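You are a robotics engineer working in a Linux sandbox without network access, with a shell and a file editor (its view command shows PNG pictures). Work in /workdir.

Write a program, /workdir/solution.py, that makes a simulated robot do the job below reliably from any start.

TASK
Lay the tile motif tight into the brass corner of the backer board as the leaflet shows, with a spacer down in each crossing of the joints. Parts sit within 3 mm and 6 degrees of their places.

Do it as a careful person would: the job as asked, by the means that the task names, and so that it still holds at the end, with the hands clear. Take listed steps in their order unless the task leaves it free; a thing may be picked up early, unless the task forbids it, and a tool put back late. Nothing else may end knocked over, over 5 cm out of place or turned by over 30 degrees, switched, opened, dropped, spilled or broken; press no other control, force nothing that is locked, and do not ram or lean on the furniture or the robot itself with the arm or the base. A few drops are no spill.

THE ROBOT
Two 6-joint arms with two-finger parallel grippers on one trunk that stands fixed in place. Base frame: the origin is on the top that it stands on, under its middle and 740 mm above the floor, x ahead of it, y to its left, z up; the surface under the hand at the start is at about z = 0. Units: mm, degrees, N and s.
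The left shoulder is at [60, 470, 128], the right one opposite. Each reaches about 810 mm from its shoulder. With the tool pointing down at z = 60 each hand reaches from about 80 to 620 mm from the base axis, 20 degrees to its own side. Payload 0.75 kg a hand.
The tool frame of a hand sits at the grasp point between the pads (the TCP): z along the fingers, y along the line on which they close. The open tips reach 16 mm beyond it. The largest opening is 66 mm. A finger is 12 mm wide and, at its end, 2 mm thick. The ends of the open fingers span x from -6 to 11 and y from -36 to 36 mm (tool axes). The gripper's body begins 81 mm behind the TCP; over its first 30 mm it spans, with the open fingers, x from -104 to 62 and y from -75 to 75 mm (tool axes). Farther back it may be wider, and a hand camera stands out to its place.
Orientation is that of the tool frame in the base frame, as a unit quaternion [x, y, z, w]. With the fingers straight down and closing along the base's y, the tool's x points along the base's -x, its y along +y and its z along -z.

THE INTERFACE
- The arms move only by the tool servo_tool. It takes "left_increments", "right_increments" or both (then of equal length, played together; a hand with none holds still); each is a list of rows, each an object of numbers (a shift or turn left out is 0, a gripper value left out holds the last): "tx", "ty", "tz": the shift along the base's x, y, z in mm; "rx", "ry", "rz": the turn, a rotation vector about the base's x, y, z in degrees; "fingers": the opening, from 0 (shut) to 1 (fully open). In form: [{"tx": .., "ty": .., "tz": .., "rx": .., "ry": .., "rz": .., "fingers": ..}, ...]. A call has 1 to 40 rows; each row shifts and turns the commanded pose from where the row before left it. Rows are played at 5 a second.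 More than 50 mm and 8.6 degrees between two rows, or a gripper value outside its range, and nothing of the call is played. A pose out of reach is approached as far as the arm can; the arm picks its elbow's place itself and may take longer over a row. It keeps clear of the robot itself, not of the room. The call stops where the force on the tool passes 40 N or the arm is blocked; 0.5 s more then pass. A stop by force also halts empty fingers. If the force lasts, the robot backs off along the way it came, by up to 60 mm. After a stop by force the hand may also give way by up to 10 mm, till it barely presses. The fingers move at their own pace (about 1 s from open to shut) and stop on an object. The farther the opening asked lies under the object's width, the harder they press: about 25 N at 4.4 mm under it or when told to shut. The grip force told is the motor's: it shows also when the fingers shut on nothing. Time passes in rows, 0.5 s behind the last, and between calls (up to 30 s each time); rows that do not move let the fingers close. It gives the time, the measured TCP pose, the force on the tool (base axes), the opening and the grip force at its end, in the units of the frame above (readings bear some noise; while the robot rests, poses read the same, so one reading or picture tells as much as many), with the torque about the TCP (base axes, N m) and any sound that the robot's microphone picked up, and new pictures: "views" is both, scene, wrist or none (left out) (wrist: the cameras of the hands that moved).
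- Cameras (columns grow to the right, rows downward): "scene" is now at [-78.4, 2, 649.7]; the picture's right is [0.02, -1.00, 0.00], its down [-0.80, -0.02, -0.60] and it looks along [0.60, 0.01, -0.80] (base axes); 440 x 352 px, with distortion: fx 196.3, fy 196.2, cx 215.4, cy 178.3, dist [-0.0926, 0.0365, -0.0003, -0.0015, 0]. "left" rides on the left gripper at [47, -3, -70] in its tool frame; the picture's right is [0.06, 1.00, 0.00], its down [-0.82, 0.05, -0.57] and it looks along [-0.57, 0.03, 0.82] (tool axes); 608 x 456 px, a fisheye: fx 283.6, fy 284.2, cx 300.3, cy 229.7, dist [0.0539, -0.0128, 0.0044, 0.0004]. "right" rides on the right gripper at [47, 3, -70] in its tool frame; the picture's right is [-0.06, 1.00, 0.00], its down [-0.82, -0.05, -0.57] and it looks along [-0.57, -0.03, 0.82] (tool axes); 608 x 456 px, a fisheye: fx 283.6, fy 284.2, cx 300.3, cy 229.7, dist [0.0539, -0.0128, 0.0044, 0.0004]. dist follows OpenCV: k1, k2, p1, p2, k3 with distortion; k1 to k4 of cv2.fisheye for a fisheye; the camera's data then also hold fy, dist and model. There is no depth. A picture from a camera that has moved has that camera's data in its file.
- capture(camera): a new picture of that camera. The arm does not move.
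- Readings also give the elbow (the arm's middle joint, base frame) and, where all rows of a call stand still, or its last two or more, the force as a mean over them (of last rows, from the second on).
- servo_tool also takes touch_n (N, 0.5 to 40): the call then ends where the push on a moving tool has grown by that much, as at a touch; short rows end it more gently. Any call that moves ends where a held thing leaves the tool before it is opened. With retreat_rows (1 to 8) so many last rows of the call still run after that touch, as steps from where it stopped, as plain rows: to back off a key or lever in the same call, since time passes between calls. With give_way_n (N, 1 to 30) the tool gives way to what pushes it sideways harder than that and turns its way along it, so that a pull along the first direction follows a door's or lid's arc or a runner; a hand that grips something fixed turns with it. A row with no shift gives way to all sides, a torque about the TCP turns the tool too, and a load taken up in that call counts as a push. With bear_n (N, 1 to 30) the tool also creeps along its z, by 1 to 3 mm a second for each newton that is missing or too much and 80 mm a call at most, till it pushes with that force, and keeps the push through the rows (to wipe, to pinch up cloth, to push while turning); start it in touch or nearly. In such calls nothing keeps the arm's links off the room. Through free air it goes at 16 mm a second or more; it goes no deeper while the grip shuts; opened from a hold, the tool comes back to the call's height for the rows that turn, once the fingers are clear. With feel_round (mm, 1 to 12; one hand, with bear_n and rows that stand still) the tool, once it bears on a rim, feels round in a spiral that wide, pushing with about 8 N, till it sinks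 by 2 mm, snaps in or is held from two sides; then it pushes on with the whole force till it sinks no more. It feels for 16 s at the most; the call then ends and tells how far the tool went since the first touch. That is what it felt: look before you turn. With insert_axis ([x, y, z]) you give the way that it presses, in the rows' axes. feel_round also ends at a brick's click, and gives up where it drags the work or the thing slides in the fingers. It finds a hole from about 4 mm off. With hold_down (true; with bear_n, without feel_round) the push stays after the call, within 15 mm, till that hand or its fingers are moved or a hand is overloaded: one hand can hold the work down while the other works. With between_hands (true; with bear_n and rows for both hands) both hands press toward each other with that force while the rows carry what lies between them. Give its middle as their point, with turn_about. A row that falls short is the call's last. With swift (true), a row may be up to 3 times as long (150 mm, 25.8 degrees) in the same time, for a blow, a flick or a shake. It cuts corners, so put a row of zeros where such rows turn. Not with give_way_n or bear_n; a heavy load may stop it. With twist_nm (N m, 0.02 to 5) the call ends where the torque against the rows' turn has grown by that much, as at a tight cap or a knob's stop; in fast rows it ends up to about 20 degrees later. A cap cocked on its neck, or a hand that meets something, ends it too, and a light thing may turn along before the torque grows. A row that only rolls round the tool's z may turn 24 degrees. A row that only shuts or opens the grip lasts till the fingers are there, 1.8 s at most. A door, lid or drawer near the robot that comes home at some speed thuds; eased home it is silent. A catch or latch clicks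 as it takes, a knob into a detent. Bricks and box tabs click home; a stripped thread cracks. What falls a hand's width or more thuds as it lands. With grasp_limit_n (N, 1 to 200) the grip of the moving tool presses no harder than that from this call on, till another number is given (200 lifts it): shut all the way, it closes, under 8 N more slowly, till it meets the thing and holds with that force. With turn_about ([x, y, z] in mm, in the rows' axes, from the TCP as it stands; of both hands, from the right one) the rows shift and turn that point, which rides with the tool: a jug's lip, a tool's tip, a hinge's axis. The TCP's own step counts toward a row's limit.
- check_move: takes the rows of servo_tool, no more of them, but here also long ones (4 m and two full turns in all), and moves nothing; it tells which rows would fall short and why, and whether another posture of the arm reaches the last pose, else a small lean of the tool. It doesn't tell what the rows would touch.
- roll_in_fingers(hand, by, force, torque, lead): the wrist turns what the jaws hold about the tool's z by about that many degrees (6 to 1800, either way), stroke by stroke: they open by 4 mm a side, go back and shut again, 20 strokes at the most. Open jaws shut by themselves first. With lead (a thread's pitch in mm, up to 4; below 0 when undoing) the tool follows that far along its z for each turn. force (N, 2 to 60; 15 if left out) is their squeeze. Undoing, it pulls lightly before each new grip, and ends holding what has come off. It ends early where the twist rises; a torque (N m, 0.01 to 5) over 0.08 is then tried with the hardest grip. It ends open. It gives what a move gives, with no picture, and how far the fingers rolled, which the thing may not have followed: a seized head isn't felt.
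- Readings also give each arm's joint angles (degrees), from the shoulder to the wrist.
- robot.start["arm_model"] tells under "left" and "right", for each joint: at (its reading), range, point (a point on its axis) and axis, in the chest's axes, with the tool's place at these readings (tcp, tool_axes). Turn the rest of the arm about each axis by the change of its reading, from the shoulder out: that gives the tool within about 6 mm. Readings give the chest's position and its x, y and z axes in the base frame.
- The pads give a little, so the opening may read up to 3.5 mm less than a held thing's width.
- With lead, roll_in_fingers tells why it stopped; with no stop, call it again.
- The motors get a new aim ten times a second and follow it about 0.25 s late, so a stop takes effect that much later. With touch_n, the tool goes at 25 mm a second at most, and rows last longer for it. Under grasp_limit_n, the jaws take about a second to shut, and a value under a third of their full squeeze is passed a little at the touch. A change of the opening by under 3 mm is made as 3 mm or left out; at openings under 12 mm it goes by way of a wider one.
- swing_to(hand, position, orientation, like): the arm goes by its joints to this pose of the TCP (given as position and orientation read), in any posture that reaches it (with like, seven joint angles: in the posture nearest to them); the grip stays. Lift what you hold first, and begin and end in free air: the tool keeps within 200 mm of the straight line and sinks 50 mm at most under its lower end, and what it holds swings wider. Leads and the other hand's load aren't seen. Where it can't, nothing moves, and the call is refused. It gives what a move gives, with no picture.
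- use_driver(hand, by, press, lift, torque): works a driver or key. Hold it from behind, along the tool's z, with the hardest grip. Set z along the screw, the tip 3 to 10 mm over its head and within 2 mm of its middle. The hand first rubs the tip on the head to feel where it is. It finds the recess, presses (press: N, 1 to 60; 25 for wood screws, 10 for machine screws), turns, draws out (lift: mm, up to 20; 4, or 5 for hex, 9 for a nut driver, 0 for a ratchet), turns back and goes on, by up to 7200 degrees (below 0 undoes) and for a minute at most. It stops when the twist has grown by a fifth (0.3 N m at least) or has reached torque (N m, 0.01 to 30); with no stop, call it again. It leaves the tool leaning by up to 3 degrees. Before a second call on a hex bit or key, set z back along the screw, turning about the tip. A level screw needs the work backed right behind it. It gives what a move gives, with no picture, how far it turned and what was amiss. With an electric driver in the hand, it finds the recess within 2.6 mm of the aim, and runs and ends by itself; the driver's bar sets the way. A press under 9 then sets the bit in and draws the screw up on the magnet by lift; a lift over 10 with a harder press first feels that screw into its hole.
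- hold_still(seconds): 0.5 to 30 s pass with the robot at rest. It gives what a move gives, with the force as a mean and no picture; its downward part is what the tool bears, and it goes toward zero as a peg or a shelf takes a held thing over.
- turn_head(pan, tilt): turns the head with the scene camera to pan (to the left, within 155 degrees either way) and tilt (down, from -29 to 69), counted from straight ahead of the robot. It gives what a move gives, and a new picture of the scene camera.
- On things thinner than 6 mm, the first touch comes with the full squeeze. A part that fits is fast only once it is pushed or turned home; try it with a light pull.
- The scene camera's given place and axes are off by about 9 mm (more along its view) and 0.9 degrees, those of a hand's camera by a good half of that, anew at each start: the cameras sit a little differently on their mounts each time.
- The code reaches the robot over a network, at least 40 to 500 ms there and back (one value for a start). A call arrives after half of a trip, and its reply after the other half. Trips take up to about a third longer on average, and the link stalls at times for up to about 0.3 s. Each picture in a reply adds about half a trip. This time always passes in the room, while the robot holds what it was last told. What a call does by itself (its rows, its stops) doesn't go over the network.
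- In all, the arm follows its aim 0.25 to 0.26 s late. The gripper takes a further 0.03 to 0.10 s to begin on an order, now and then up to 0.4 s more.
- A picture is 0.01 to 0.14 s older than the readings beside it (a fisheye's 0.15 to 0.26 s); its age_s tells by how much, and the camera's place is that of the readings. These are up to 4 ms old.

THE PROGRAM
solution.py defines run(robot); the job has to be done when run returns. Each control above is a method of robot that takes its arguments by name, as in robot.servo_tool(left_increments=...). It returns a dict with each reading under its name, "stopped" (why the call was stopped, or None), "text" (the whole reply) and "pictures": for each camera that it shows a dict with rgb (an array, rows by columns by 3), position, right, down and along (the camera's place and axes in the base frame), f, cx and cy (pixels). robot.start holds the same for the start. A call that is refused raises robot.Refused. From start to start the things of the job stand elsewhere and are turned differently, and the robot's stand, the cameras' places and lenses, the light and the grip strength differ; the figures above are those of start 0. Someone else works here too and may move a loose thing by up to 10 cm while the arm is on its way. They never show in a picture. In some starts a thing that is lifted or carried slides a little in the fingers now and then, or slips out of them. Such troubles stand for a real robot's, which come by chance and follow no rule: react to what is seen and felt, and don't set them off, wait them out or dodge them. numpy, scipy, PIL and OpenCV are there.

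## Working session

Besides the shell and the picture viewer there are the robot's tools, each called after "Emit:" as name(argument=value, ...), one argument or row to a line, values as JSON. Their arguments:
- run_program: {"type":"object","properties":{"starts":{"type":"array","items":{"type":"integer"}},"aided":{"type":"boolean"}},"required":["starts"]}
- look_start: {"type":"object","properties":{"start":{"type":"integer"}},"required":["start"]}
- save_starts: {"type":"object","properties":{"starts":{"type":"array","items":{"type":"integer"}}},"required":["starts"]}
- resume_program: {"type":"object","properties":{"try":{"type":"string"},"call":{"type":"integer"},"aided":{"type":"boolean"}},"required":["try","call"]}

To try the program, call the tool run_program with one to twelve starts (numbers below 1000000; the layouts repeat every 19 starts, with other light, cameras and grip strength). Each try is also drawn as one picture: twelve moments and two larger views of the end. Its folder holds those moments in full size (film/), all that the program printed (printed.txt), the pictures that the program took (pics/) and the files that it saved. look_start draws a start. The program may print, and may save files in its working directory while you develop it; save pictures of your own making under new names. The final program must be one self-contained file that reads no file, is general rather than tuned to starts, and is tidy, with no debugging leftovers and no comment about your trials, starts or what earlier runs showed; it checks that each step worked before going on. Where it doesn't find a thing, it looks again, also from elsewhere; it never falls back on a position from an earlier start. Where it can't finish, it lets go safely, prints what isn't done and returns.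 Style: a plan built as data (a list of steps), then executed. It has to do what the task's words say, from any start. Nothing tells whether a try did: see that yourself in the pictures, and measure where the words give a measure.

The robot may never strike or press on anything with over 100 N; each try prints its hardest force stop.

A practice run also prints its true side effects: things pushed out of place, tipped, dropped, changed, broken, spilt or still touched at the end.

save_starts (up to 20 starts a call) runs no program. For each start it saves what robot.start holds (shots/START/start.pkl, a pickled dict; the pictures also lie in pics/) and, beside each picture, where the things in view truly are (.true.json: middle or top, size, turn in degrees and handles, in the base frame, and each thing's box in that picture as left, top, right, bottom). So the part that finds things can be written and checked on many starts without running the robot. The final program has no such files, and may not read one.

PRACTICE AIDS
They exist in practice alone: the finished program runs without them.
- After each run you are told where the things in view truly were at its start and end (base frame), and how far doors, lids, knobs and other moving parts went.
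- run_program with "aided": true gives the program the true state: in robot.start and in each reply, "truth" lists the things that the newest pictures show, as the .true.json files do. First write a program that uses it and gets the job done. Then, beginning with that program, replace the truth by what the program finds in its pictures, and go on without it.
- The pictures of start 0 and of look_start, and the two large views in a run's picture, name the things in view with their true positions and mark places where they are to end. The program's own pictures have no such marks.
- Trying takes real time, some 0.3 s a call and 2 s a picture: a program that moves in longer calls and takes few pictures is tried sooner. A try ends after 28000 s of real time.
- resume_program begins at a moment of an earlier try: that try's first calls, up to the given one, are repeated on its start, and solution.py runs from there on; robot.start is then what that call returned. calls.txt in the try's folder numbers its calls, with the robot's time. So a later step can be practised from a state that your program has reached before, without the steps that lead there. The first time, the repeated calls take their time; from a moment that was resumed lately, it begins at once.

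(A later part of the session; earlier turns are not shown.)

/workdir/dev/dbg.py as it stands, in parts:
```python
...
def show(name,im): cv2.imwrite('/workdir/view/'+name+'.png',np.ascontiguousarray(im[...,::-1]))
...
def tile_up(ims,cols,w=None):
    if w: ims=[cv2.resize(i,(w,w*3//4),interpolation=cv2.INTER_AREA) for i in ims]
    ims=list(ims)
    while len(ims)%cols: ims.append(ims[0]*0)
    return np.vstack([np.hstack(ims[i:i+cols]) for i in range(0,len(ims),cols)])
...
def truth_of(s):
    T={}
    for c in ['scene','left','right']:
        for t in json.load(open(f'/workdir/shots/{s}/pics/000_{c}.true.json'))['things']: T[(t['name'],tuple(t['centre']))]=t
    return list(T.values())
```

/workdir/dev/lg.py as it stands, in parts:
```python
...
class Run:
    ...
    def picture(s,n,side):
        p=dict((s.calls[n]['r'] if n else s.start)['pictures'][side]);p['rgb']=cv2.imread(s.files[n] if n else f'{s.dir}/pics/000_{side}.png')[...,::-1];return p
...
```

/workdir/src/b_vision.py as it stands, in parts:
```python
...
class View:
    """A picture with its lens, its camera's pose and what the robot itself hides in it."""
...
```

```bash
cd /workdir; cat src/f_work.py
```

```text
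# ---------------------------------------------------------------------------------- the work

# The motif row by row from the brass corner: each tile's kind, and how it may be turned.
ANY_WAY = (0, 90, 180, 270)
MOTIF = {(0, 0): ("corner", (0,)), (0, 1): ("teal", ANY_WAY), (0, 2): ("corner", (270,)),
         (1, 0): ("blue", ANY_WAY), (1, 1): ("yellow", ANY_WAY), (1, 2): ("blue", ANY_WAY),
         (2, 0): ("corner", (90,)), (2, 1): ("teal", ANY_WAY), (2, 2): ("corner", (180,))}
CROSSINGS = [(0, 0), (0, 1), (1, 0), (1, 1)]
# Down the rows and along them, in the backer's axes.
OUTWARD = np.array([[0.0, -1.0, 0.0], [1.0, 0.0, 0.0]])
# Tiles are laid with joints a little wide, to take the spacers, and are closed up afterwards.
FIRST_PLACE, LAYING_PITCH = -53.2, 53.6

# Where the hands look from, as x, y to the hand's own side, and the way that the camera faces.
LOOKOUTS = [(210, 290, 0), (330, 300, 0), (440, 300, 0)]
MORE_LOOKOUTS = [(480, 400, 30), (330, 450, 60), (170, 380, 100), (200, 160, -110),
                 (420, 150, -40), (330, 300, -90), (380, 280, 150), (330, 60, -70)]


def held_at(point, rot):
    """The pose of a tool that is turned by rot and has its fingertips at a point."""
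    return pose(point - rot @ TIP, rot)


def raised(frame, by):
    return shifted(frame, UP * by)


def tile_grip(turn, lean):
    """The tool's pose in the frame of a tile that it holds."""
    return held_at(UP * (0.04 * abs(lean) - 6.3), pointing_down(turn, lean))


def spacer_grip(height, turn, lean):
    """The tool's pose in the frame of a spacer that it holds at a height."""
    rot = pointing_down(turn, lean)
    return held_at(UP * height + 4 * rot[:, 2], rot)


def cheapest(options, what):
    """The rest of the (cost, ...) option that costs least."""
    best = min(options, key=lambda option: option[0], default=(np.inf,))
    if not np.isfinite(best[0]):
        raise Trouble(f"no hand can {what}")
    return best[1:]


class Worker:
    """The skills of the job. Each checks its outcome and raises Trouble if that is not right."""

    def __init__(self, robot):
        self.robot, self.scene = robot, Scene(robot)
        self.arms, self.backer = self.scene.arms, self.scene.backer
        self.tiles, self.spacers = {}, {}

    # -- moving about

    def cost(self, arm, frame, points, *but, margin=1.0):
        """How awkward and how tight a pose is for a hand, and the way down to it."""
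        strain = arm.strain(frame) + arm.strain(raised(frame, 45))
        if not np.isfinite(strain):
            return np.inf
        body = self.scene.room(apply(frame, HAND_POINTS))
        above_ground = np.vstack([apply(raised(frame, z), points) for z in (0, 10)])
        tips = self.scene.room(above_ground, *but) - margin
        if body < 8 or tips < 0:
            return np.inf
        return strain + np.clip(1 - body / 30, 0, 1) + np.clip(1 - tips / 3, 0, 1)

    def travel(self, arm, goal, opening=None, look=True):
        """Takes a hand to a pose, as low as clears everything on the way."""
        for other in self.arms:
            if other is not arm:
                self.park(other)
        self.cruise(arm, goal, opening, look)
        return self.scene.look(arm) if look else None

    def cruise(self, arm, goal, opening=None, look=False):
        points = np.vstack([arm.points(), arm.points(opening), HAND_POINTS])
        for height in range(60, 260, 15):
            start, end = (raised(f, max(height - f[2, 3], 0)) for f in (arm.pose, goal))
            path = arm.path([start, end], 36)
            rising = len(arm.path([start], 36))
            if all(self.scene.room(apply(arm.model(q), points)) > 14 for q in path[rising - 1:]):
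                break
        arm.drive(arm.path([start, end, goal], 36), opening=opening, look=look)

    def park(self, arm):
        if not arm.parked:
            goal = pose((270, -440 * arm.linkage.sign, 200), pointing_down(0))
            if self.scene.clutter is None:
                arm.move(goal, step=36)
            else:
                self.cruise(arm, goal)
            arm.parked = True

    def reach(self, arm, frame, point=TIP):
        """A short move. Gives the view from its end."""
        arm.nudge(frame, point, look=True)
        return self.scene.look(arm)

    # -- finding things

    def find_boards(self):
        for arm in self.arms:
            self.park(arm)
        self.scene.find_boards(self.robot.capture(camera="scene")["pictures"]["scene"])

    def survey(self):
        """Looks over the backer and the parts with both hands, and further while any is missing."""
        x, y = self.backer.position[:2]
        for further in (False, True):
            for arm in self.arms[::1 if further else -1]:
                side = -arm.linkage.sign
                for spot in MORE_LOOKOUTS if further else [(x, y * side + 50, 0), *LOOKOUTS]:
                    frame = pose((spot[0], spot[1] * side, 180), pointing_down(spot[2] * side))
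                    if np.isfinite(arm.strain(frame)) and not (further and self.all_known()):
                        self.scene.update(self.travel(arm, frame, Arm.FULL_OPENING))

    def all_known(self):
        kinds = [thing.kind for thing in self.scene.things]
        wanted = [kind for kind, _ in MOTIF.values()] + ["spacer"] * len(CROSSINGS)
        return all(kinds.count(kind) >= wanted.count(kind) for kind in wanted)

    def find_again(self, view, thing):
        if not self.scene.locate(view, thing):
            self.scene.update(view)
            raise Trouble(f"a {thing.kind} part is not where it was")

    # -- taking and putting down

    def close_on(self, arm, thing, grip, width):
        """From just above a thing, takes it and lifts it."""
        frame = thing.pose @ grip
        arm.nudge(frame)
        if not arm.settle(frame, 2.0, 1.0):
            raise Trouble(f"the fingers do not get down round a {thing.kind} part")
        arm.set_fingers(0)
        if not arm.grips(width):
            arm.set_fingers(min(width + 12, Arm.FULL_OPENING))
            raise Trouble(f"the fingers missed a {thing.kind} part")
        slide = (inv(arm.pose) @ thing.pose - inv(grip))[:3, 3] * (1, 0, 1)
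        thing.parent, thing.local = arm, shifted(inv(grip), slide)
        arm.held, arm.held_width = thing, width
        arm.move(raised(arm.pose, 32), step=8, look=True)
        self.scene.look(arm)
        self.check_hold(arm)

    @staticmethod
    def check_hold(arm):
        if not arm.grips(arm.held_width) or arm.held.match < 0.55:
            raise Trouble(f"a {arm.held.kind} part has slipped")

    def carry(self, arm, place):
        """Takes the held thing to just above a pose, which place() gives as the view changes."""
        self.travel(arm, raised(place(), 32) @ inv(arm.held.local))
        self.check_hold(arm)

    def lower(self, arm, place, height, level, upright):
        """Brings the held thing to a height over its place, within these tolerances."""
        for _ in range(6):
            goal, point = raised(place(), height) @ inv(arm.held.local), arm.held.local[:3, 3]
            self.reach(arm, goal, point)
            self.check_hold(arm)
            miss = step_between(arm.held.pose, raised(place(), height))
            if np.hypot(*miss[:2]) < level and abs(miss[2]) < upright and np.abs(miss[3:]).max() < 3:
                return
        raise Trouble(f"a {arm.held.kind} part does not get to its place")

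    def let_go(self, arm, spare, parent=None):
        """Opens the fingers by a little and lifts them clear. Gives the view from there."""
        thing = arm.held
        arm.set_fingers(arm.held_width + spare)
        thing.ride_on(parent)
        arm.held = None
        arm.nudge(raised(arm.pose, 22), step=4, look=True)
        return self.scene.look(arm)

    # -- tiles

    def take_tile(self, arm, tile, grip):
        normal = tile.pose[:3, 2]
        self.find_again(self.travel(arm, shifted(tile.pose @ grip, 45 * normal), Arm.FULL_OPENING), tile)
        arm.move(shifted(tile.pose @ grip, 15 * normal), look=True)
        self.find_again(self.scene.look(arm), tile)
        if np.linalg.norm(arm.miss(shifted(tile.pose @ grip, 15 * normal))) > 4:
            arm.settle(shifted(tile.pose @ grip, 15 * normal), 2.0, 3.0)
        self.close_on(arm, tile, grip, TILE)

    def wanted(self, slot):
        """How far from the backer's middle a tile is to lie, down the rows and along them."""
        wanted = FIRST_PLACE + LAYING_PITCH * np.array(slot)
        for axis, before in enumerate([(slot[0] - 1, slot[1]), (slot[0], slot[1] - 1)]):
            if before in self.tiles:
                wanted[axis] = max(wanted[axis], self.lies(before)[axis] + PITCH + 0.2)
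        return wanted

    def lies(self, slot):
        return OUTWARD @ self.tiles[slot].local[:3, 3]

    def landing(self, slot, turn, grip):
        """Where a tile is set down: short of its place, with room for the finger on the inside."""
        rot = rot_z(turn) @ grip[:3, :3]
        finger_room = 3.0 + 0.07 * tilt_of(grip @ pose(rot=rot_x(180)))
        gaps = np.where(np.equal(slot, 0), 4.5, 2.0) + (finger_room + 0.5) * np.abs(OUTWARD @ rot[:, 1])
        return self.backer.pose @ pose((self.wanted(slot) + gaps) @ OUTWARD + UP * RAIL_TOP, rot_z(turn))

    def tile_ways(self, tile, slot):
        """The ways to take a tile to a slot, as (cost, arm, grip, turn)."""
        ways = []
        for arm, way, lean in itertools.product(self.arms, ANY_WAY, (0, 12, -12, 24, -24)):
            grip = tile_grip(way, lean)
            taking = self.cost(arm, tile.pose @ grip, finger_points(Arm.FULL_OPENING), tile)
            for turn in MOTIF[slot][1] if np.isfinite(taking) else ():
                frame = self.landing(slot, turn, grip) @ grip
                laying = arm.strain(frame) + arm.strain(raised(frame, 45))
                if np.isfinite(laying) and self.scene.room(apply(frame, HAND_POINTS)) > 12:
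                    ways.append((taking + laying + (lean / 35) ** 2, arm, grip, turn))
        return ways

    def choose_tile(self, slot):
        """Shares the loose tiles of a kind out among its open slots. Gives this slot's tile."""
        kind = MOTIF[slot][0]
        tiles = self.scene.loose(kind)
        if not tiles:
            raise Trouble(f"no {kind} tile is to be seen")
        slots = [s for s in MOTIF if MOTIF[s][0] == kind and s not in self.tiles and s != slot]
        slots = [slot, *slots][:len(tiles)]
        costs = [[min([way[0] for way in self.tile_ways(tile, s)], default=50 + 10 * (s == slot))
                  for tile in tiles] for s in slots]
        return tiles[linear_sum_assignment(costs)[1][0]]

    def place_tile(self, slot):
        tile = self.choose_tile(slot)
        arm, grip, turn = cheapest(self.tile_ways(tile, slot), "take a tile to its place")
        self.take_tile(arm, tile, grip)

        def place():
            return self.landing(slot, turn, grip)

        self.carry(arm, place)
        self.lower(arm, place, 13, 1.8, 2.5)
        self.lower(arm, place, 0.4, 2.2, 0.9)
        view = self.let_go(arm, 3.5)
        self.find_again(view, tile)
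        tile.ride_on(self.backer)
        tile.local = flat(*tile.local[:2, 3], RAIL_TOP, yaw_of(tile.local))
        tile.sigma = np.array([0.5, 0.5, 0, 0, 0, 0.6])
        self.tiles[slot] = tile

    def skew(self, slot):
        return wrap(yaw_of(self.tiles[slot].local), 90)

    def push_tile(self, slot, axis, to):
        """Sets one fingertip down behind a tile and closes the jaws till the tile lies at to."""
        tile, out = self.tiles[slot], OUTWARD[axis]

        def fingertip(side, opening):
            return TIP + (0, side * opening / 2, 0)

        def stance(side, lean):
            facing = np.arctan2(out[1], out[0]) / RAD - 90 * side
            rot = pointing_down(facing, lean) @ rot_x(15 * side)
            point = tile.local[:3, 3] + out * (TILE / 2 + 4) + UP * (0.04 * abs(lean) - 7)
            return self.backer.pose @ pose(point - rot @ fingertip(side, Arm.FULL_OPENING), rot)

        def effort(arm, side, lean):
            frame, points = stance(side, lean), finger_points(Arm.FULL_OPENING)
            turning = abs(arm.joints_for(frame)[5] - arm.q[5]) / 400
            return (self.cost(arm, frame, points, tile, self.backer, margin=0.5)
                    + (lean / 25) ** 2 + turning + arm.parked)

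        choices = itertools.product(self.arms, (-1, 1), (0, 10, -10, 20, -20, 30, -30))
        arm, side, lean = cheapest([(effort(*c), *c) for c in choices], "push a tile")
        point = fingertip(side, Arm.FULL_OPENING)
        self.travel(arm, raised(stance(side, lean), 16), Arm.FULL_OPENING)
        arm.settle(raised(stance(side, lean), 16), 2.0, 4.0, point)
        arm.nudge(stance(side, lean), point)
        if not arm.settle(stance(side, lean), 2.5, 1.0, point):
            raise Trouble("a finger does not get down behind a tile")
        self.scene.look(arm)
        short = 0.5
        for _ in range(4):
            left = self.lies(slot)[axis] - to
            if left < 0.3:
                break
            goal = to + (short if left > 1.2 else 0)
            tool = inv(self.backer.pose) @ arm.pose
            rate = out @ tool[:3, 1] * side / 2
            opening = (goal + TILE / 2 + arm.push_error - out @ apply(tool, TIP)) / rate
            if arm.opening - opening < 3.5:
                arm.set_fingers(min(arm.opening + 4, Arm.FULL_OPENING))
            arm.set_fingers(opening, look=True)
            tile.local = shifted(tile.local, out * (goal - self.lies(slot)[axis]))
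            tile.sigma = np.array([2.0, 2.0, 0, 0, 0, 2.5])
            self.scene.look(arm)
            tile.sigma = np.array([0.5, 0.5, 0, 0, 0, 0.6])
            if tile.share < 0.5:
                raise Trouble("a pushed tile is not where it should be")
            arm.push_error += 0.6 * np.clip(goal - self.lies(slot)[axis], -1, 1)
        arm.set_fingers(min(arm.opening + 6, Arm.FULL_OPENING))
        arm.nudge(raised(arm.pose, 20), step=7)

    def lay_tile(self, slot):
        if slot not in self.tiles:
            self.place_tile(slot)
        for _ in range(5):
            left = self.lies(slot) - self.wanted(slot)
            if left.max() < 0.5:
                return
            self.push_tile(slot, left.argmax(), self.wanted(slot)[left.argmax()])
        raise Trouble("a tile does not close up to its place")

    # -- spacers

    def spacer_ways(self, spacer, crossing):
        """The ways to take a spacer by its knob straight to a crossing, as (cost, arm, grip)."""
        ways = []
        for arm, turn, lean in itertools.product(self.arms, range(0, 360, 15), (28, 34, 22)):
            grip = spacer_grip(10, turn, lean)
            frame = spacer.pose @ grip
            if frame[2, 2] < -0.72 and np.isfinite(arm.strain(self.seats(arm, crossing, grip)[0] @ grip)):
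                cost = self.cost(arm, frame, finger_points(24), spacer) + abs(lean - 28) / 20
                ways.append((cost + 3 * (1 + frame[2, 2]) + 2 * abs(frame[2, 1]) + arm.parked, arm, grip))
        return ways

    def crossing(self, crossing):
        """The middle of the opening between four tiles, in the backer's frame."""
        inner = {(i, j): self.tiles[crossing[0] + i, crossing[1] + j] for i in (0, 1) for j in (0, 1)}
        middle = np.mean([tile.local[:3, 3] for tile in inner.values()], axis=0)
        corners = np.array([OUTWARD @ min(apply(tile.local, Tile.vertices[1::2]),
                                          key=lambda corner: np.linalg.norm(corner - middle))
                            for tile in inner.values()])
        before = np.array(list(inner)) == 0
        low, high = np.where(before, corners, -99).max(0), np.where(before, 99, corners).min(0)
        return (low + high) / 2 @ OUTWARD + UP * RAIL_TOP

    def seats(self, arm, crossing, grip):
        """The four poses of a spacer in a crossing, the easiest for the hand first."""
        seats = [self.backer.pose @ pose(self.crossing(crossing), rot_z(turn)) for turn in ANY_WAY]
        return sorted(seats, key=lambda seat: arm.strain(seat @ grip) + arm.strain(raised(seat, 45) @ grip))

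    def righting_ways(self, spacer):
        """The ways to take a spacer by its rim or knob so as to set it down more upright."""
        ways, axis = [], spacer.pose[:3, 2]
        for arm, (height, width) in itertools.product(self.arms, ((1, 2 * DISC), (10, 2 * KNOB))):
            for turn, lean in itertools.product(range(0, 360, 10), range(0, 181, 8)):
                grip = spacer_grip(height, turn, lean)
                for frame in (spacer.pose @ grip, spacer.pose @ grip @ pose(2 * TIP * (1, 0, 0), rot_z(180))):
                    if frame[2, 2] < -0.74 and abs(frame[2, 1]) < 0.3 and (height == 1 or lean < 50):
                        cost = self.cost(arm, frame, finger_points(width + 12), spacer)
                        cost += max(lean - 70, 0) / 8 + 3 * abs(frame[2, 1]) + 2 * (1 + frame[2, 2])
                        ways.append((cost + arm.parked, arm, inv(spacer.pose) @ frame, width))
        return ways

    def face_spacer(self, arm, spacer, frame, width):
        """Looks at a spacer from over it. Tells whether it lies as it was thought to."""
        before = spacer.pose
        view = self.travel(arm, shifted(frame, -30 * frame[:3, 2]), width + 20)
        self.find_again(view, spacer)
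        return before[:3, 2] @ spacer.pose[:3, 2] > np.cos(14 * RAD), before

    def take_spacer(self, arm, spacer, grip, width):
        """Takes a spacer, unless it turns out to lie otherwise. Tells whether it did."""
        for back, opening in ((34, width + 24), (14, width + 12)):
            before, frame = spacer.pose, spacer.pose @ grip
            goal = shifted(frame, -back * frame[:3, 2])
            if back > 20:
                view = self.travel(arm, goal, opening)
            else:
                arm.move(goal, opening=opening, look=True)
                view = self.scene.look(arm)
            self.find_again(view, spacer)
            tipping = np.cross(before[:3, 2], spacer.pose[:3, 2])
            if before[:3, 2] @ spacer.pose[:3, 2] < np.cos(14 * RAD):
                return False
            grip = inv(spacer.pose) @ pose(spacer.position, rot_of(tipping / RAD) @ before[:3, :3]) @ grip
        self.close_on(arm, spacer, grip, width)
        return True

    def set_down(self, arm):
        """Puts what a hand holds on a free place, as upright as the hand can."""
        thing, places = arm.held, []
        grip, board = inv(thing.local), self.scene.boards[2]
        spots = [apply(board.pose, (0, y, board.height)) for y in range(-90, 91, 30)]
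        spots += [apply(self.scene.boards[1].pose, (x, y, 12)) for x, y in grid((-70, 0, 70), (-90, 0, 90))]
        spots = [s for s in spots if all(t.distance(s) > 45 for t in self.scene.loose())]
        for turn, lean in itertools.product(range(0, 360, 30), range(-40, 41, 4)):
            rot = pointing_down(turn, lean) @ thing.local[:3, :3]
            tilt = max(tilt_of(rot) - 42, 0) if thing.kind == "spacer" else tilt_of(rot)
            for spot in spots:
                place = resting(thing.vertices, rot, *spot)
                cost = tilt / 5 + (lean / 40) ** 2 + np.linalg.norm(spot - thing.position) / 200
                places.append((cost + arm.strain(place @ grip), place))
        places = sorted(places, key=lambda pair: pair[0])[:60]
        points = finger_points(arm.held_width + 10)
        place, = cheapest([(cost + self.cost(arm, place @ grip, points), place) for cost, place in places],
                          "set a part down")
        self.carry(arm, lambda: place)
        self.lower(arm, lambda: place, 0.8, 4.0, 1.2)
        self.find_again(self.let_go(arm, 12), thing)

    def fetch_spacer(self, crossing):
        """Takes a spacer by its knob, after righting one if need be. Gives the hand."""
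        for _ in range(8):
            spacers = self.scene.loose("spacer")
            if not spacers:
                raise Trouble("no spacer is to be seen")
            ways = [(*way, s) for s in spacers for way in self.spacer_ways(s, crossing)]
            if any(np.isfinite(way[0]) for way in ways):
                arm, grip, spacer = cheapest(ways, "take a spacer")
                if self.take_spacer(arm, spacer, grip, 2 * KNOB):
                    return arm
            else:
                ways = [(*way, s) for s in spacers for way in self.righting_ways(s)]
                arm, grip, width, spacer = cheapest(ways, "right a spacer")
                if self.take_spacer(arm, spacer, grip, width):
                    self.set_down(arm)
        raise Trouble("no spacer gets into the fingers")

    def set_spacer(self, crossing):
        if crossing in self.spacers:
            return
        arm = self.fetch_spacer(crossing)
        spacer = arm.held
        first = inv(self.backer.pose) @ self.seats(arm, crossing, inv(spacer.local))[0] @ inv(spacer.local)

        def place():
            turn = 90 * np.round(yaw_of(first @ spacer.local) / 90)
            return self.backer.pose @ pose(self.crossing(crossing), rot_z(turn))

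        self.carry(arm, place)
        for _ in range(5):
            self.lower(arm, place, BLADE_DEPTH + 2.5, 0.7, 1.2)
            self.reach(arm, raised(place(), 1.0) @ inv(spacer.local), spacer.local[:3, 3])
            self.check_hold(arm)
            if spacer.position[2] < RAIL_TOP + 4:
                break
        else:
            raise Trouble("a spacer does not go into its crossing")
        self.lower(arm, place, -0.3, 2.0, 1.2)
        view = self.let_go(arm, 12, self.backer)
        spacer.pose = place()
        self.scene.refit(view, spacer, (1.5, 1.5, 1.5, 3, 3, 0.1), 3)
        if spacer.share < 0.6 or spacer.position[2] > RAIL_TOP + 2 or tilt_of(spacer.pose) > 5:
            spacer.ride_on(None)
            raise Trouble("a spacer is not down in its crossing")
        self.spacers[crossing] = spacer

    # -- finishing, and getting out of trouble

    def close_up(self):
        """Pushes the outer tiles in, where the joints are still wide."""
        for axis, line in itertools.product((0, 1), range(3)):
            slot = (line, 2) if axis else (2, line)
            if self.lies(slot)[axis] > PITCH + 0.8:
                self.push_tile(slot, axis, PITCH + 0.1)

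    def clear_hands(self):
        for arm in self.arms:
            self.park(arm)

    def recover(self):
        """Lifts the hands, puts down what they still hold, and looks at everything anew."""
        for arm in self.arms:
            if arm.held and not arm.grips(arm.held_width):
                self.scene.things.remove(arm.held)
                arm.held = None
            if not arm.parked:
                arm.move(raised(arm.pose, 30), step=8)
            if arm.held:
                self.set_down(arm)
        self.survey()
```

```bash
cd /workdir; cat dev/build.py dev/harness.py dev/lg.py dev/mock.py; ls runs runs/008* | head -60
```

```text
import sys,glob
src=''.join(open(f).read() for f in sorted(glob.glob('/workdir/src/[a-z]_*.py')))
for extra in sys.argv[1:]: src+=open('/workdir/dev/'+extra+'.py').read()
compile(src,'solution.py','exec');open('/workdir/solution.py','w').write(src);print(src.count('\n'),'lines')


# ---- dev harness
import pickle, traceback, functools
LOG = []; STACK = []
def _strip(r):
    r = dict(r)
    if r.get("pictures"):
        r["pictures"] = {k: {a: b for a, b in p.items() if a != "rgb"} for k, p in r["pictures"].items()}
    return r
class Spy:
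    def __init__(s, robot):
        s.robot = robot; s.start = robot.start; s.Refused = robot.Refused; s.n = 0
    def __getattr__(s, name):
        def call(**kw):
            r = getattr(s.robot, name)(**kw); s.n += 1
            LOG.append(dict(what="call", n=s.n, name=name, kw=kw, r=_strip(r), stack=list(STACK)))
            return r
        return call
def _state(sc):
    return dict(boards=[b.pose for b in sc.boards], shares=[(b.seen, b.expected) for b in sc.fixtures],
                things=[(id(t), t.kind, t.pose, "loose" if t.parent is None else "backer" if t.parent is sc.backer else t.parent.side, t.seen, t.expected, t.match) for t in sc.things],
                arms={a.side: dict(pose=a.pose, camera=a.camera, opening=a.opening, offsets=a.offsets.copy(), gain=a.gain, push_error=a.push_error, q=a.q) for a in sc.arms})
def _trace(cls, name, snap=False):
    f = getattr(cls, name)
    @functools.wraps(f)
    def g(self, *a, **k):
        STACK.append(name + "".join(" %s" % (x,) for x in a if isinstance(x, (tuple, int, np.integer))))
        try:
            return f(self, *a, **k)
        except Trouble as e:
            if not getattr(e, "logged", 0):
                e.logged = 1; LOG.append(dict(what="trouble", n=SPY.n, text=str(e), stack=list(STACK)))
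            raise
        finally:
            if snap:
                LOG.append(dict(what=name, n=SPY.n, stack=list(STACK), side=a[0].side if name == "look" else None, state=_state(getattr(self, "scene", self))))
            STACK.pop()
    setattr(cls, name, g)
for _n in ("look", "locate", "update", "find_boards"): _trace(Scene, _n, True)
for _n in [n for n in vars(Worker) if not n.startswith("_") and n not in ("cost", "wanted", "lies", "landing", "crossing", "seats", "check_hold", "skew") and callable(vars(Worker)[n]) and not isinstance(vars(Worker)[n], staticmethod)]:
    _trace(Worker, _n, _n in ("lay_tile", "set_spacer", "close_up"))
PLAN = [(a, getattr(Worker, b.__name__, b), c) for a, b, c in PLAN]
_run = run
def run(robot):
    global SPY
    SPY = Spy(robot)
    try:
        _run(SPY)
    except Exception:
        print(traceback.format_exc()[-700:])
    pickle.dump(dict(start=_strip(robot.start), log=LOG), open("log.pkl", "wb"))
exec(open('/workdir/dev/dbg.py').read())
import os
class Run:
    def __init__(s,name):
        s.dir=glob.glob('/workdir/runs/'+name.replace(':','_start'))[0];D=pickle.load(open(s.dir+'/log.pkl','rb'));s.start=D['start'];s.log=D['log']
        s.calls={l['n']:l for l in s.log if l['what']=='call'};s.states={}
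        for l in s.log:
            if 'state' in l: s.states.setdefault(l['n'],[]).append(l)
        s.files=dict(zip([n for n,l in s.calls.items() if l['r'].get('pictures')],sorted(f for f in glob.glob(s.dir+'/pics/*.png') if '/000_' not in f)))
    def picture(s,n,side):
        p=dict((s.calls[n]['r'] if n else s.start)['pictures'][side]);p['rgb']=cv2.imread(s.files[n] if n else f'{s.dir}/pics/000_{side}.png')[...,::-1];return p
    def scene(s,n,which=-1):
        st=s.states[n][which]['state'];side=s.states[n][0]['side'];a=st['arms'][side]
        v=View(s.picture(n,side),a['gain']);v.pose=a['pose']@a['camera'];Fingers(a['pose'],a['opening']).mask(v)
        B=[Board(st['boards'][0],110,110,26,'grey'),Board(st['boards'][1],115,140,12,'wood'),Board(st['boards'][2],115,140,24,'wood')]
        B.append(Rails(B[0].pose,B[0]));T=[]
        for i,k,P,par,*_ in st['things']:
            t=Spacer(P) if k=='spacer' else Tile(P,k);t.where=par;T.append(t)
        return v,B,T,a
    def image(s,n,z=1,crop=None,raw=False,which=-1):
        v,B,T,a=s.scene(n,which);im=cv2.resize(np.clip(v.rgb,0,255).astype('uint8'),None,fx=z,fy=z,interpolation=cv2.INTER_CUBIC)
        held=[t for t in T if t.where in('left','right')]
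        for b in ([] if raw else held+B+[t for t in T if t not in held]):
            P,uv,nr,c,nm=edge_samples(v,b,[] if b in held else [x for x in B+T if x not in held])
            if b in held: b.mask(v,4) if 0 else None
            o,w=match_edges(v,uv,nr,c,2)
            for p,oo,ww in zip(uv,o,w): cv2.circle(im,tuple((((p+.5)*z-.5)*16).astype(int)),13,(0,255,0) if ww>.3 and abs(oo)<1.2 else (255,0,255),-1,cv2.LINE_AA,4)
            if b in held: b.mask(v,4)
        if crop:
            c=(v.project(apply(a['pose'],TIP))*z).astype(int);h=int(crop*z);im=cv2.copyMakeBorder(im,h,h,h,h,0)[c[1]+h//4:c[1]+2*h-h//4,c[0]:c[0]+2*h]
        im=im[::-1,::-1].copy();cv2.putText(im,'%s %d %s'%(s.dir.split('/')[-1],n,'>'.join(x.split()[0] for x in s.calls[n]['stack'][-3:])),(3,14),0,.45,(255,255,0),1);return im
    def trace(s,a,b):
        for l in s.log:
            if not a<=l['n']<=b: continue
            if l['what']=='trouble': print('   !!',l['text'])
            if l['what']=='call' and l['name']=='servo_tool':
                d=[k for k in l['kw'] if 'incr' in k][0].split('_')[0];r=l['r'];x=''
                if l['n'] in s.states:
                    st=s.states[l['n']][-1]['state'];Bi=inv(st['boards'][0]);x='tip'+fmt(apply(Bi@st['arms'][d]['pose'],TIP))+' B%d/%d'%tuple(np.add(st['shares'][0],st['shares'][3]))
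                    tip=apply(st['arms'][d]['pose'],TIP);T=sorted(st['things'],key=lambda t:(t[3]!=d,np.linalg.norm(t[2][:3,3]-tip)))[:1]
                    for i,k,P,par,se,ex,m in T:
                        Q=Bi@P;x+=' %s/%s%s y%.1f t%.1f %d/%d'%(k[:2],par[0],fmt(Q[:3,3]),wrap(yaw_of(Q),90),tilt_of(Q),se,ex)+(' m%.2f'%m if k=='spacer' else '')
                print(l['n'],d[0],'>'.join(y.split()[0][:9] for y in l['stack'][-1:]),'r%d'%len(l['kw'][d+'_increments']),'o%.1f'%r[d+'_opening'],'g%.0f'%r[d+'_grip_force'],'F%s'%fmt(r[d+'_wrist_force'],0),x)
    def troubles(s):
        return [(l['n'],'>'.join(l['stack']),l['text']) for l in s.log if l['what']=='trouble']
def fmt(v,d=1): return '('+' '.join('%.*f'%(d,x) for x in v)+')'
if __name__=='__main__':
    cmd,*A=sys.argv[1:]
    if cmd=='tr': Run(A[0]).trace(int(A[1]),int(A[2]))
    if cmd=='tb':
        for d in sorted(glob.glob('/workdir/runs/%s_start*'%A[0])):
            for t in Run(d.split('/')[-1]).troubles(): print(d.split('start')[1],*t)
    if cmd in('im','crop','raw','rawcrop'):
        ims=[]
        for a in A:
            run,ns=a.split('@');R=Run(run)
            ims+=[R.image(int(n),*((2,100) if 'crop' in cmd else (1,None)),raw='raw' in cmd) for n in ns.split(',')]
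        show('a',tile_up(ims,min(len(ims),3 if 'crop' in cmd else 2)))
exec(open('/workdir/dev/dbg.py').read())
import time,traceback
class Fake:
    class Refused(Exception): pass
    def __init__(s,n):
        s.start=start_of(n);s.n=n;s.state={k:v for k,v in s.start.items() if k.startswith(('left_','right_'))};s.t=0;s.pics=0;s.calls=0
        s.sv={d:Servo(Linkage(s.start,d)) for d in('left','right')};s.cmd={d:reading(s.start,d) for d in s.sv};s.rng=np.random.default_rng(n)
    def capture(s,camera): return s.start
    def servo_tool(s,views=None,swift=False,**kw):
        (k,rows),=kw.items();d=k.split('_')[0];assert 1<=len(rows)<=40,len(rows);s.calls+=1;s.t+=len(rows)*.2+.8;s.pics+=bool(views)
        q=np.array(s.state[d+'_joint angles'])[JOINTS];sv=s.sv[d]
        for r in rows:
            st=np.array([r[a] for a in('tx','ty','tz','rx','ry','rz')]);m=3 if swift else 1
            assert np.linalg.norm(st[:3])<50*m and np.linalg.norm(st[3:])<8.6*m,st
            s.cmd[d]=stepped(s.cmd[d],st);aim=sv.aim(s.cmd[d])
            q=np.clip(q,aim-sv.lag(q,np.ones(6)),aim-sv.lag(q,-np.ones(6)))
            q=np.clip(q,aim-sv.lag(q,np.ones(6)),aim-sv.lag(q,-np.ones(6)))
            if 'fingers' in r:
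                o=r['fingers']*66;s.state[d+'_grip_force']=0
                if o==0: o=s.width-1;s.state[d+'_grip_force']=25
                s.state[d+'_opening']=o
        T=sv.linkage.tool(q);J=np.zeros(7);J[JOINTS]=q
        s.state.update({d+'_position':T[:3,3],d+'_orientation':Rotation.from_matrix(T[:3,:3]).as_quat(),d+'_joint angles':J})
        return dict(s.state,stopped=None,text='')
def setup(n,move=(0,0)):
    rb=Fake(n);w=Worker(rb);sc=w.scene;T=truth_of(n);sc.find_boards(rb.start['pictures']['scene'])
    for b,nm in zip(sc.boards,('backer board','tile parts board','spacer parts board')):
        t=[t for t in T if t['name']==nm]
        if t:b.pose=flat(*t[0]['centre'][:2],0,t[0]['yaw'])
    sc.backer.pose=shifted(sc.backer.pose,(*move,0))
    X=np.arange(90)[:,None]*5+300.;Y=np.arange(240)[None]*5-600.
    sc.clutter.depths=np.maximum(np.minimum(X-max(490,sc.backer.position[0]-move[0]+135),170-abs(Y)),np.minimum(X-510,Y-170))
    plain=sorted([t for t in T if t['name']=='plain tile'],key=lambda t:t['centre'][1]);kinds=['teal','blue']+list(rb.rng.permutation(['teal','blue','yellow']))
    for t in T:
        c=np.array(t['centre'])
        if t['name'].endswith(' tile'):
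            R=rot_z(t['yaw'])
            if t['tilt']:
                b=sc.boards[1];l=apply(inv(b.pose),c)[:2];ax=np.argmax(abs(l)-b.corners[2]);o=yaw_of(b.pose)+90*ax+180*(l[ax]<0);R=rot_z(o)@rot_y(t['tilt'])@rot_z(t['yaw']-o)
            sc.things.append(Tile(pose(c+5*R[:,2],R),'corner' if 'corner' in t['name'] else kinds[plain.index(t)]))
        if t['name']=='tile spacer':
            R=rot_z(rb.rng.uniform(0,360))@rot_y(t['tilt'])@rot_z(45*(t['tilt']==44));sc.things.append(Spacer(pose(c-5*R[:,2],R)))
    while not w.all_known():
        ks=[t.kind for t in sc.things]
        for k,m in(('corner',4),('teal',2),('blue',2),('yellow',1),('spacer',4)):
            if ks.count(k)<m:
                p=apply(sc.boards[2 if k=='spacer' else 1].pose,(*rb.rng.uniform(-90,90,2),0))
                if all(t.distance(p+UP*20)>45 for t in sc.things): sc.things.append(Spacer(pose(p+UP*24)) if k=='spacer' else Tile(pose(p+UP*22),k))
    def look(arm):
        if arm.held: arm.held.match=1
        for t in sc.things:t.seen=t.expected=50
    def locate(v,t):
        if t.kind=='spacer' and 20<tilt_of(t.pose)<70: t.pose=resting(t.vertices,rot_z(np.arctan2(t.pose[1,2],t.pose[0,2])/RAD)@rot_y(54.5),*t.position[:2],sc.support(t.position))
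        elif t.kind=='spacer' and 70<tilt_of(t.pose)<150: t.pose=resting(t.vertices,rot_z(np.arctan2(t.pose[1,2],t.pose[0,2])/RAD)@rot_y(116),*t.position[:2],sc.support(t.position))
        return True
    sc.look=look;sc.locate=locate;sc.update=lambda v:None;sc.refit=lambda *a:None;sc.find_boards=lambda p:None
    co=w.close_on
    def close_on(arm,thing,grip,width):
        rb.width=width;rb.notes.append('%s%s%d'%(arm.side[0],thing.kind[0],tilt_of(thing.pose)));co(arm,thing,grip,width)
    rb.notes=[];w.close_on=close_on
    return rb,w
if __name__=='__main__':
  for a in sys.argv[1:]:
    n,*mv=map(int,a.split(','));rb,w=setup(n,mv or (0,0));t0=time.time()
    for step in PLAN:
        try: step[1](w,*step[2])
        except Trouble as e: print('  ',step[0],e);break
    print(a,'sim %.0f s, %d calls, %d pics, cpu %.0f'%(rb.t,rb.calls,rb.pics,time.time()-t0),' '.join(rb.notes))
runs:
002_start1
003_start0
004_start5
005_start13
005_start4
005_start8
006_start1
006_start11
006_start12
006_start16
006_start2
006_start3
006_start6
007_start1
007_start11
007_start16
007_start2
007_start3
007_start6
008_start0
008_start1
008_start10
008_start6

runs/008_start0:
calls.txt
film
film.png
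log.pkl
pics
printed.txt
solution.py

runs/008_start1:
calls.txt
film
film.png
log.pkl
pics
printed.txt
solution.py

runs/008_start10:
calls.txt
film
film.png
log.pkl
pics
printed.txt
solution.py

runs/008_start6:
calls.txt
film
film.png
log.pkl
pics
printed.txt
solution.py
```

```bash
cd /workdir; cat dev/dbg.py; cat dev/t6.py | head -70; python3 dev/lg.py tb 008; ls shots; cat shots/0/pics/000_scene.true.json | head -c 2500
```

```text
import sys,glob,pickle,json
for f in sorted(glob.glob('/workdir/src/[a-z]_*.py')): exec(compile(open(f).read(),f,'exec'))
np.set_printoptions(precision=2,suppress=True,linewidth=220,floatmode='fixed',sign=' ')
def show(name,im): cv2.imwrite('/workdir/view/'+name+'.png',np.ascontiguousarray(im[...,::-1]))
def reading(r,s): return pose(r[s+'_position'],Rotation.from_quat(r[s+'_orientation']).as_matrix())
def draw(view,bodies,z=1,blockers=(),text='',turn=None,mask=False):
    im=np.clip(view.rgb,0,255)
    if mask: im=im*(1-.4*view.hidden[...,None])+np.array([60,0,60])*view.hidden[...,None]
    im=cv2.resize(im.astype('uint8'),None,fx=z,fy=z,interpolation=cv2.INTER_CUBIC)
    for b in bodies:
        if not b.lines(np.array([1.,2,300])): continue
        P,uv,n,c,nm=edge_samples(view,b,[*bodies,*blockers])
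        if not len(P):continue
        o,w=match_edges(view,uv,n,c,2)
        for p,oo,ww in zip(uv,o,w):
            cv2.circle(im,tuple((((p+.5)*z-.5)*16).astype(int)),14,(0,255,0) if ww>.3 and abs(oo)<1.2 else (255,0,0),-1,cv2.LINE_AA,4)
    if view.fisheye if turn is None else turn: im=im[::-1,::-1].copy()
    cv2.putText(im,text,(3,14),0,.5,(255,255,0),1)
    return im
def tile_up(ims,cols,w=None):
    if w: ims=[cv2.resize(i,(w,w*3//4),interpolation=cv2.INTER_AREA) for i in ims]
    ims=list(ims)
    while len(ims)%cols: ims.append(ims[0]*0)
    return np.vstack([np.hstack(ims[i:i+cols]) for i in range(0,len(ims),cols)])
def start_of(s): return pickle.load(open(f'/workdir/shots/{s}/start.pkl','rb'))
def truth_of(s):
    T={}
    for c in ['scene','left','right']:
        for t in json.load(open(f'/workdir/shots/{s}/pics/000_{c}.true.json'))['things']: T[(t['name'],tuple(t['centre']))]=t
    return list(T.values())
exec(open('/workdir/dev/lg.py').read().split('if __name__')[0])
import scipy.sparse as sp
from scipy.sparse.linalg import spsolve
names={};prior={}
def col(k,s):
    if k not in names: names[k]=len(names);prior[k]=s
    return names[k]
rows=[];rhs=[];wt=[];cls=[]
for run,last in [a.split('@') for a in sys.argv[1:]]:
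  R=Run(run);done={}
  for l in R.log:
    if l['what']=='lay_tile':
        for i,k,P,par,*_ in l['state']['things']:
            if par=='backer' and i not in done: done[i]=l['n']
  fin={i:inv(s['boards'][0])@P for n in R.states if n<=int(last) for s in [R.states[n][-1]['state']] for i,k,P,par,*_ in s['things'] if i in done}
  for n in R.files:
    if n not in R.states or n>int(last) or R.states[n][0]['side'] is None: continue
    v,B,T,a=R.scene(n);ids=[t[0] for t in R.states[n][-1]['state']['things']]
    if B[0].within(a['pose'][:3,3])<0 : continue
    for t in T:
        if t.where in('left','right'): t.mask(v,5)
    St=[t for t in T if t.where not in('left','right')]
    for t,i in zip(T,ids):
        t.id=i
        if i in done and n>done[i]: t.pose=B[0].pose@fin[i]
    for b in [B[0],B[3]]+[t for t in St if t.id in done and n>done[t.id]]:
        P,uv,nr,c,nm=edge_samples(v,b,B+St)
        if not len(P):continue
        o,w=match_edges(v,uv,nr,c,5);W=apply(b.pose,P);loc=apply(inv(v.pose),W)
        slope=(((v.pixels(loc+.01*np.eye(3)[:,None])-v.pixels(loc))*nr).sum(2).T@v.pose[:3,:3].T)/.01
        outer=v.sample(v.rgb,uv+(o[:,None]+2)*nr);inner=v.sample(v.rgb,uv+(o[:,None]-3)*nr)
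        for j in np.where(w>.5)[0]:
            if nm[j]=='split' or np.linalg.norm(W[j]-v.eye)>220: continue
            k=int(nm[j]);s=slope[j];r={}
            for q,x in enumerate(-np.r_[s,np.cross(W[j]-a['pose'][:3,3],s)*RAD]): r[col((run,n,q),[1.5,.5][q>2])]=x
            if b is B[3]: out=[(0,-1),(1,0),(0,-1),(1,0),(0,1),(-1,0)][k];kind='rail'+['end','in','in','end','out','out'][k]
            else: out=[(0,-1),(1,0),(0,1),(-1,0)][k];kind='backer' if b is B[0] else 'tile'
            out=b.pose[:3,:3]@np.r_[out,0];t=(v.eye-W[j])@out/(v.eye-W[j])[2]
            kind+=' near' if t>0 else ' far' if t>-.9 else ' graze'
            if kind.startswith('tile'):
                if outer[j].mean()>inner[j].mean()+40 and outer[j].min()>140: kind='glint '+kind
                for q,x in enumerate([s[0],s[1],np.cross(W[j]-b.position,s)[2]*RAD]): r[col((run,b.id,'t',q),2)]=x
            r[col(kind+' d',.15 if 'backer' in kind else 1.5)]=s@out;r[col(kind+' z',.2 if kind=='railin near' else 1.5)]=s[2]
            r[col('px '+c[j],.5)]=1
            rows.append(r);rhs.append(o[j]);cls.append(kind)
A=sp.csr_matrix(([x for r in rows for x in r.values()],([i for i,r in enumerate(rows) for _ in r],[k for r in rows for k in r])));y=np.array(rhs);w=np.ones(len(y));cls=np.array(cls)
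D=sp.diags([1/prior[k]**2 for k in names])
for s in(3,2,1.5,1,.8,.7,.7,.7):
    x=spsolve((A.T@sp.diags(w*.5)@A+D).tocsc(),A.T@(w*.5*y));e=y-A@x;w=1/(1+(e/s)**2)**2
for k in sorted(set(cls)): print('%-18s n%6d d %5.2f z %5.2f  mad %.2f'%(k,(cls==k).sum(),x[names[k+' d']],x[names[k+' z']],np.median(abs(e[cls==k]))))
print({k:round(x[i],2) for k,i in names.items() if isinstance(k,str) and k[:2]=='px'})
for i,P in fin.items():
    if (run,i,'t',0) in names: print(fmt(P[:2,3]),fmt(P[:2,3]+inv(B[0].pose)[:2,:2]@[x[names[run,i,'t',q]] for q in(0,1)]),'%.1f'%(wrap(yaw_of(P),90)+x[names[run,i,'t',2]]))
0 18 lay_tile (0, 0)>place_tile (0, 0)>take_tile>close_on the right arm stopped short: stopped in row 7 (right hand): the held thing left the tool; the commanded pose is now the measured one
0 39 lay_tile (0, 0)>place_tile (0, 0)>lower a corner part has slipped
0 119 lay_tile (0, 0) a tile does not close up to its place
0 147 lay_tile (0, 0)>push_tile (0, 0) 0 a finger does not get down behind a tile
1 24 lay_tile (0, 0)>place_tile (0, 0)>lower 13 a corner part does not get to its place
1 52 lay_tile (0, 0)>place_tile (0, 0)>lower 13 a corner part does not get to its place
1 99 lay_tile (0, 0)>push_tile (0, 0) 0 no hand can push a tile
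1 118 lay_tile (0, 0)>push_tile (0, 0) 0 no hand can push a tile
10 71 lay_tile (0, 1)>push_tile (0, 1) 0 no hand can push a tile
10 81 lay_tile (0, 2)>place_tile (0, 2) no hand can take a tile to its place
10 92 lay_tile (0, 2)>place_tile (0, 2) no hand can take a tile to its place
10 103 lay_tile (0, 2)>place_tile (0, 2) no hand can take a tile to its place
10 114 lay_tile (0, 2)>place_tile (0, 2) no hand can take a tile to its place
6 129 lay_tile (1, 0)>push_tile (1, 0) 1 a pushed tile is not where it should be
6 185 lay_tile (1, 2)>push_tile (1, 2) 0 a finger does not get down behind a tile
6 261 lay_tile (2, 2)>place_tile (2, 2)>take_tile>find_again a corner part is not where it was
6 327 set_spacer (0, 0) a spacer does not go into its crossing
6 335 recover>set_down>lower a spacer part does not get to its place
6 343 recover>set_down>lower a spacer part does not get to its place
6 378 set_spacer (0, 0)>lower a spacer part does not get to its place
0
1
10
11
12
13
14
15
16
17
18
2
3
4
5
6
7
8
9
{"time_s": 0.0, "things": [{"name": "backer board", "centre": [302.0, -24.0, 18.0], "size": [220.0, 220.0, 36.0], "yaw": -179.0, "tilt": 0, "foot_top_z": [0.0, 36.0], "box": [192, 173, 258, 229]}, {"name": "corner tile", "centre": [386.0, 141.0, 16.0], "size": [50.0, 50.0, 10.0], "yaw": 89.0, "tilt": 29, "foot_top_z": [0.0, 33.0], "box": [175, 171, 190, 187]}, {"name": "plain tile", "centre": [458.0, 307.0, 17.0], "size": [50.0, 50.0, 10.0], "yaw": -79.0, "tilt": 0, "foot_top_z": [12.0, 22.0], "box": [139, 158, 153, 171]}, {"name": "corner tile", "centre": [377.0, 323.0, 17.0], "size": [50.0, 50.0, 10.0], "yaw": -71.0, "tilt": 0, "foot_top_z": [12.0, 22.0], "box": [130, 173, 145, 187]}, {"name": "plain tile", "centre": [463.0, 181.0, 17.0], "size": [50.0, 50.0, 10.0], "yaw":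 0.0, "tilt": 0, "foot_top_z": [12.0, 22.0], "box": [168, 159, 182, 170]}, {"name": "plain tile", "centre": [221.0, 225.0, 17.0], "size": [50.0, 50.0, 10.0], "yaw": 34.0, "tilt": 0, "foot_top_z": [12.0, 22.0], "box": [144, 207, 163, 226]}, {"name": "plain tile", "centre": [264.0, -191.0, 29.0], "size": [50.0, 50.0, 10.0], "yaw": -89.0, "tilt": 0, "foot_top_z": [24.0, 34.0], "box": [263, 200, 280, 215]}, {"name": "corner tile", "centre": [224.0, 369.0, 17.0], "size": [50.0, 50.0, 10.0], "yaw": 86.0, "tilt": 0, "foot_top_z": [12.0, 22.0], "box": [104, 206, 124, 221]}, {"name": "plain tile", "centre": [266.0, -351.0, 29.0], "size": [50.0, 50.0, 10.0], "yaw": -89.0, "tilt": 0, "foot_top_z": [24.0, 34.0], "box": [307, 200, 325, 215]}, {"name": "corner tile", "centre": [265.0, -271.0, 29.0], "size": [50.0, 50.0, 10.0], "yaw": 1.0, "tilt": 0, "foot_top_z": [24.0, 34.0], "box": [285, 201, 303, 214]}, {"name": "tile spacer", "centre": [367.0, -219.0, 29.0], "size": [26.0, 26.0, 24.0], "yaw": -89.0, "tilt": 0, "foot_top_z": [17.0, 41.0], "box": [272, 181, 278, 187]}, {"name": "tile spacer", "centre": [408.0, -398.0, 13.0], "size": [26.0, 26.0, 24.0], "yaw": -128.0, "tilt": 44, "foot_top_z": [-9.0, 34.0]}, {"name": "tile spacer", "centre": [489.0, -240.0, 13.0], "size": [26.0, 26.0, 24.0], "yaw": -134.0, "tilt": 54, "foot_top_z": [-6.0, 33.0]}, {"name": "tile spacer", "centre": [448.0, -318.0, 29.0], "size": [26.0, 26.0, 24.0], "yaw": -89.0, "tilt": 0, "foot_top_z": [17.0, 41.0], "box": [293, 165, 299, 171]}, {"name": "spacer parts board", "centre": [335.0, -270.0, 12.0], "size": [230.0, 280.0, 24.0], "yaw": -89.0, "tilt": 0, "foot_top_z": [0.0, 24.0], "box": [254, 164, 330, 230]}, {"name": "tile 
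```

View /workdir/runs/008_start6/film.png

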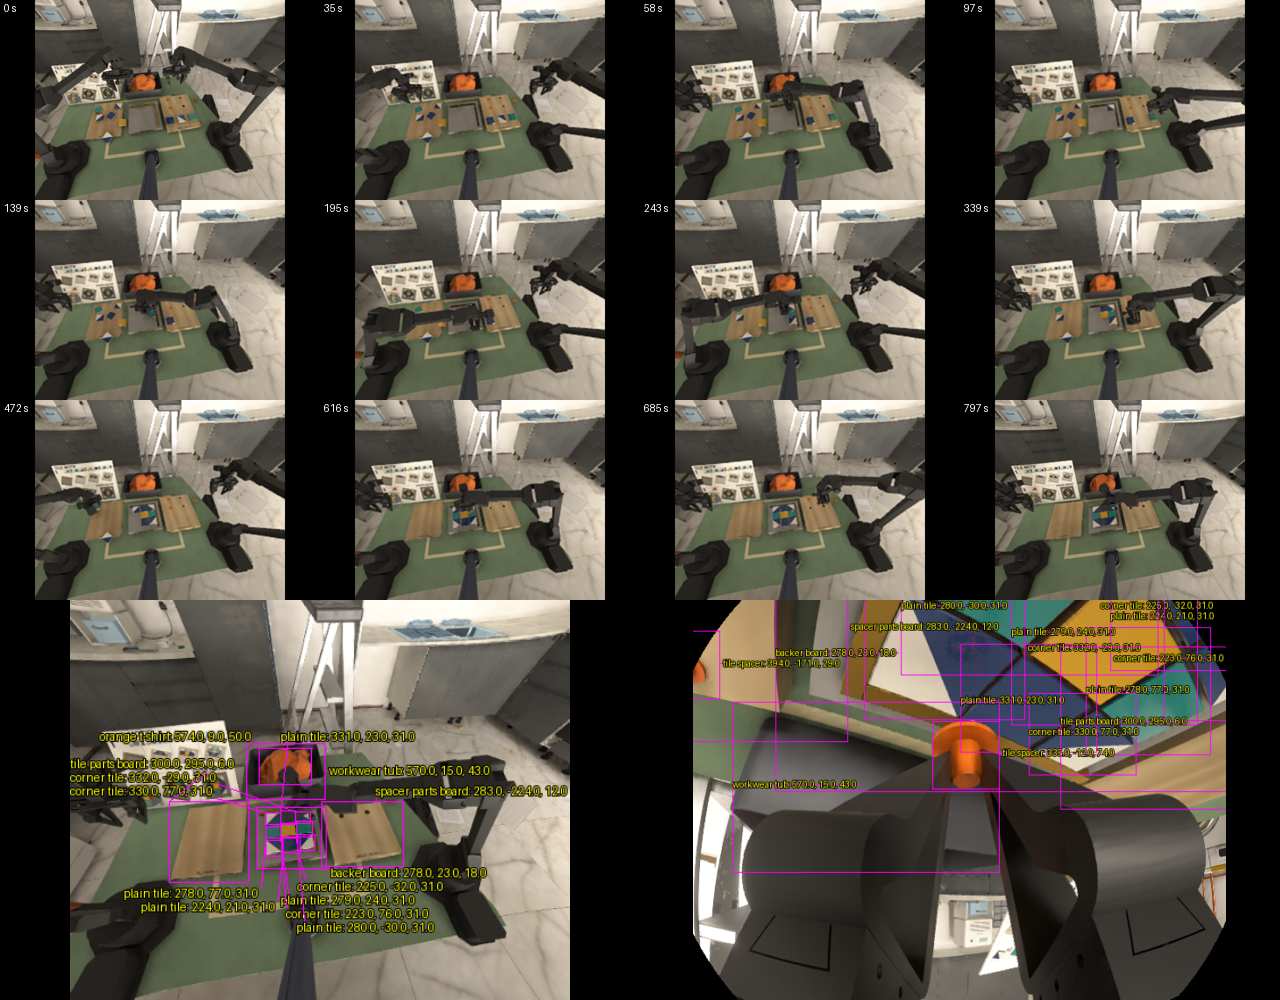

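```bash
cd /workdir; cat > dev/q1.py <<'E'
exec(open('/workdir/dev/dbg.py').read())
for s in range(19):
    T=truth_of(s);o=[]
    for t in T:
        if 'tile' not in t['name'] or 'leaflet' in t['name'] :
            if 'parts' in t['name']: continue
            o.append('%s %s %s y%d t%d z%s'%(t['name'][:8],[int(x) for x in t['centre']],[int(x) for x in t['size']],t['yaw'],t['tilt'],[int(x) for x in t['foot_top_z']]))
    print(s,' | '.join(o))
E
python3 dev/q1.py; ls runs/008_start6/pics | head -5
```

```text
0 backer b [302, -24, 18] [220, 220, 36] y-179 t0 z[0, 36]
1 backer b [354, -21, 18] [220, 220, 36] y-89 t0 z[0, 36]
2 backer b [340, -15, 18] [220, 220, 36] y-90 t0 z[0, 36]
3 backer b [306, 43, 18] [220, 220, 36] y-95 t0 z[0, 36]
4 backer b [318, -81, 18] [220, 220, 36] y-89 t0 z[0, 36]
5 backer b [322, -6, 18] [220, 220, 36] y-87 t0 z[0, 36]
6 backer b [278, 23, 18] [220, 220, 36] y-179 t0 z[0, 36]
7 backer b [369, -18, 18] [220, 220, 36] y-89 t0 z[0, 36]
8 backer b [347, 47, 18] [220, 220, 36] y91 t0 z[0, 36]
000_left.json
000_left.png
000_right.json
000_right.png
000_scene.jsonTraceback (most recent call last):
  File "/workdir/dev/q1.py", line 7, in <module>
    o.append('%s %s %s y%d t%d z%s'%(t['name'][:8],[int(x) for x in t['centre']],[int(x) for x in t['size']],t['yaw'],t['tilt'],[int(x) for x in t['foot_top_z']]))
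                                                                                                  ~^^^^^^^^
KeyError: 'size'
```

```bash
cd /workdir; cat > dev/q2.py <<'E'
exec(open('/workdir/dev/lg.py').read().split('if __name__')[0])
ims=[]
for r in ('008:0','008:1','008:6','008:10'):
    R=Run(r);n=[n for n,l in R.calls.items() if l['name']=='capture'][0]
    v=View(R.picture(n,'scene'));im=np.clip(v.rgb,0,255).astype('uint8')[90:250,60:340]
    ims.append(cv2.resize(im,None,fx=2.6,fy=2.6,interpolation=cv2.INTER_CUBIC))
show('a',tile_up(ims,2))
E
python3 dev/q2.py
```

```text
(no output)
```

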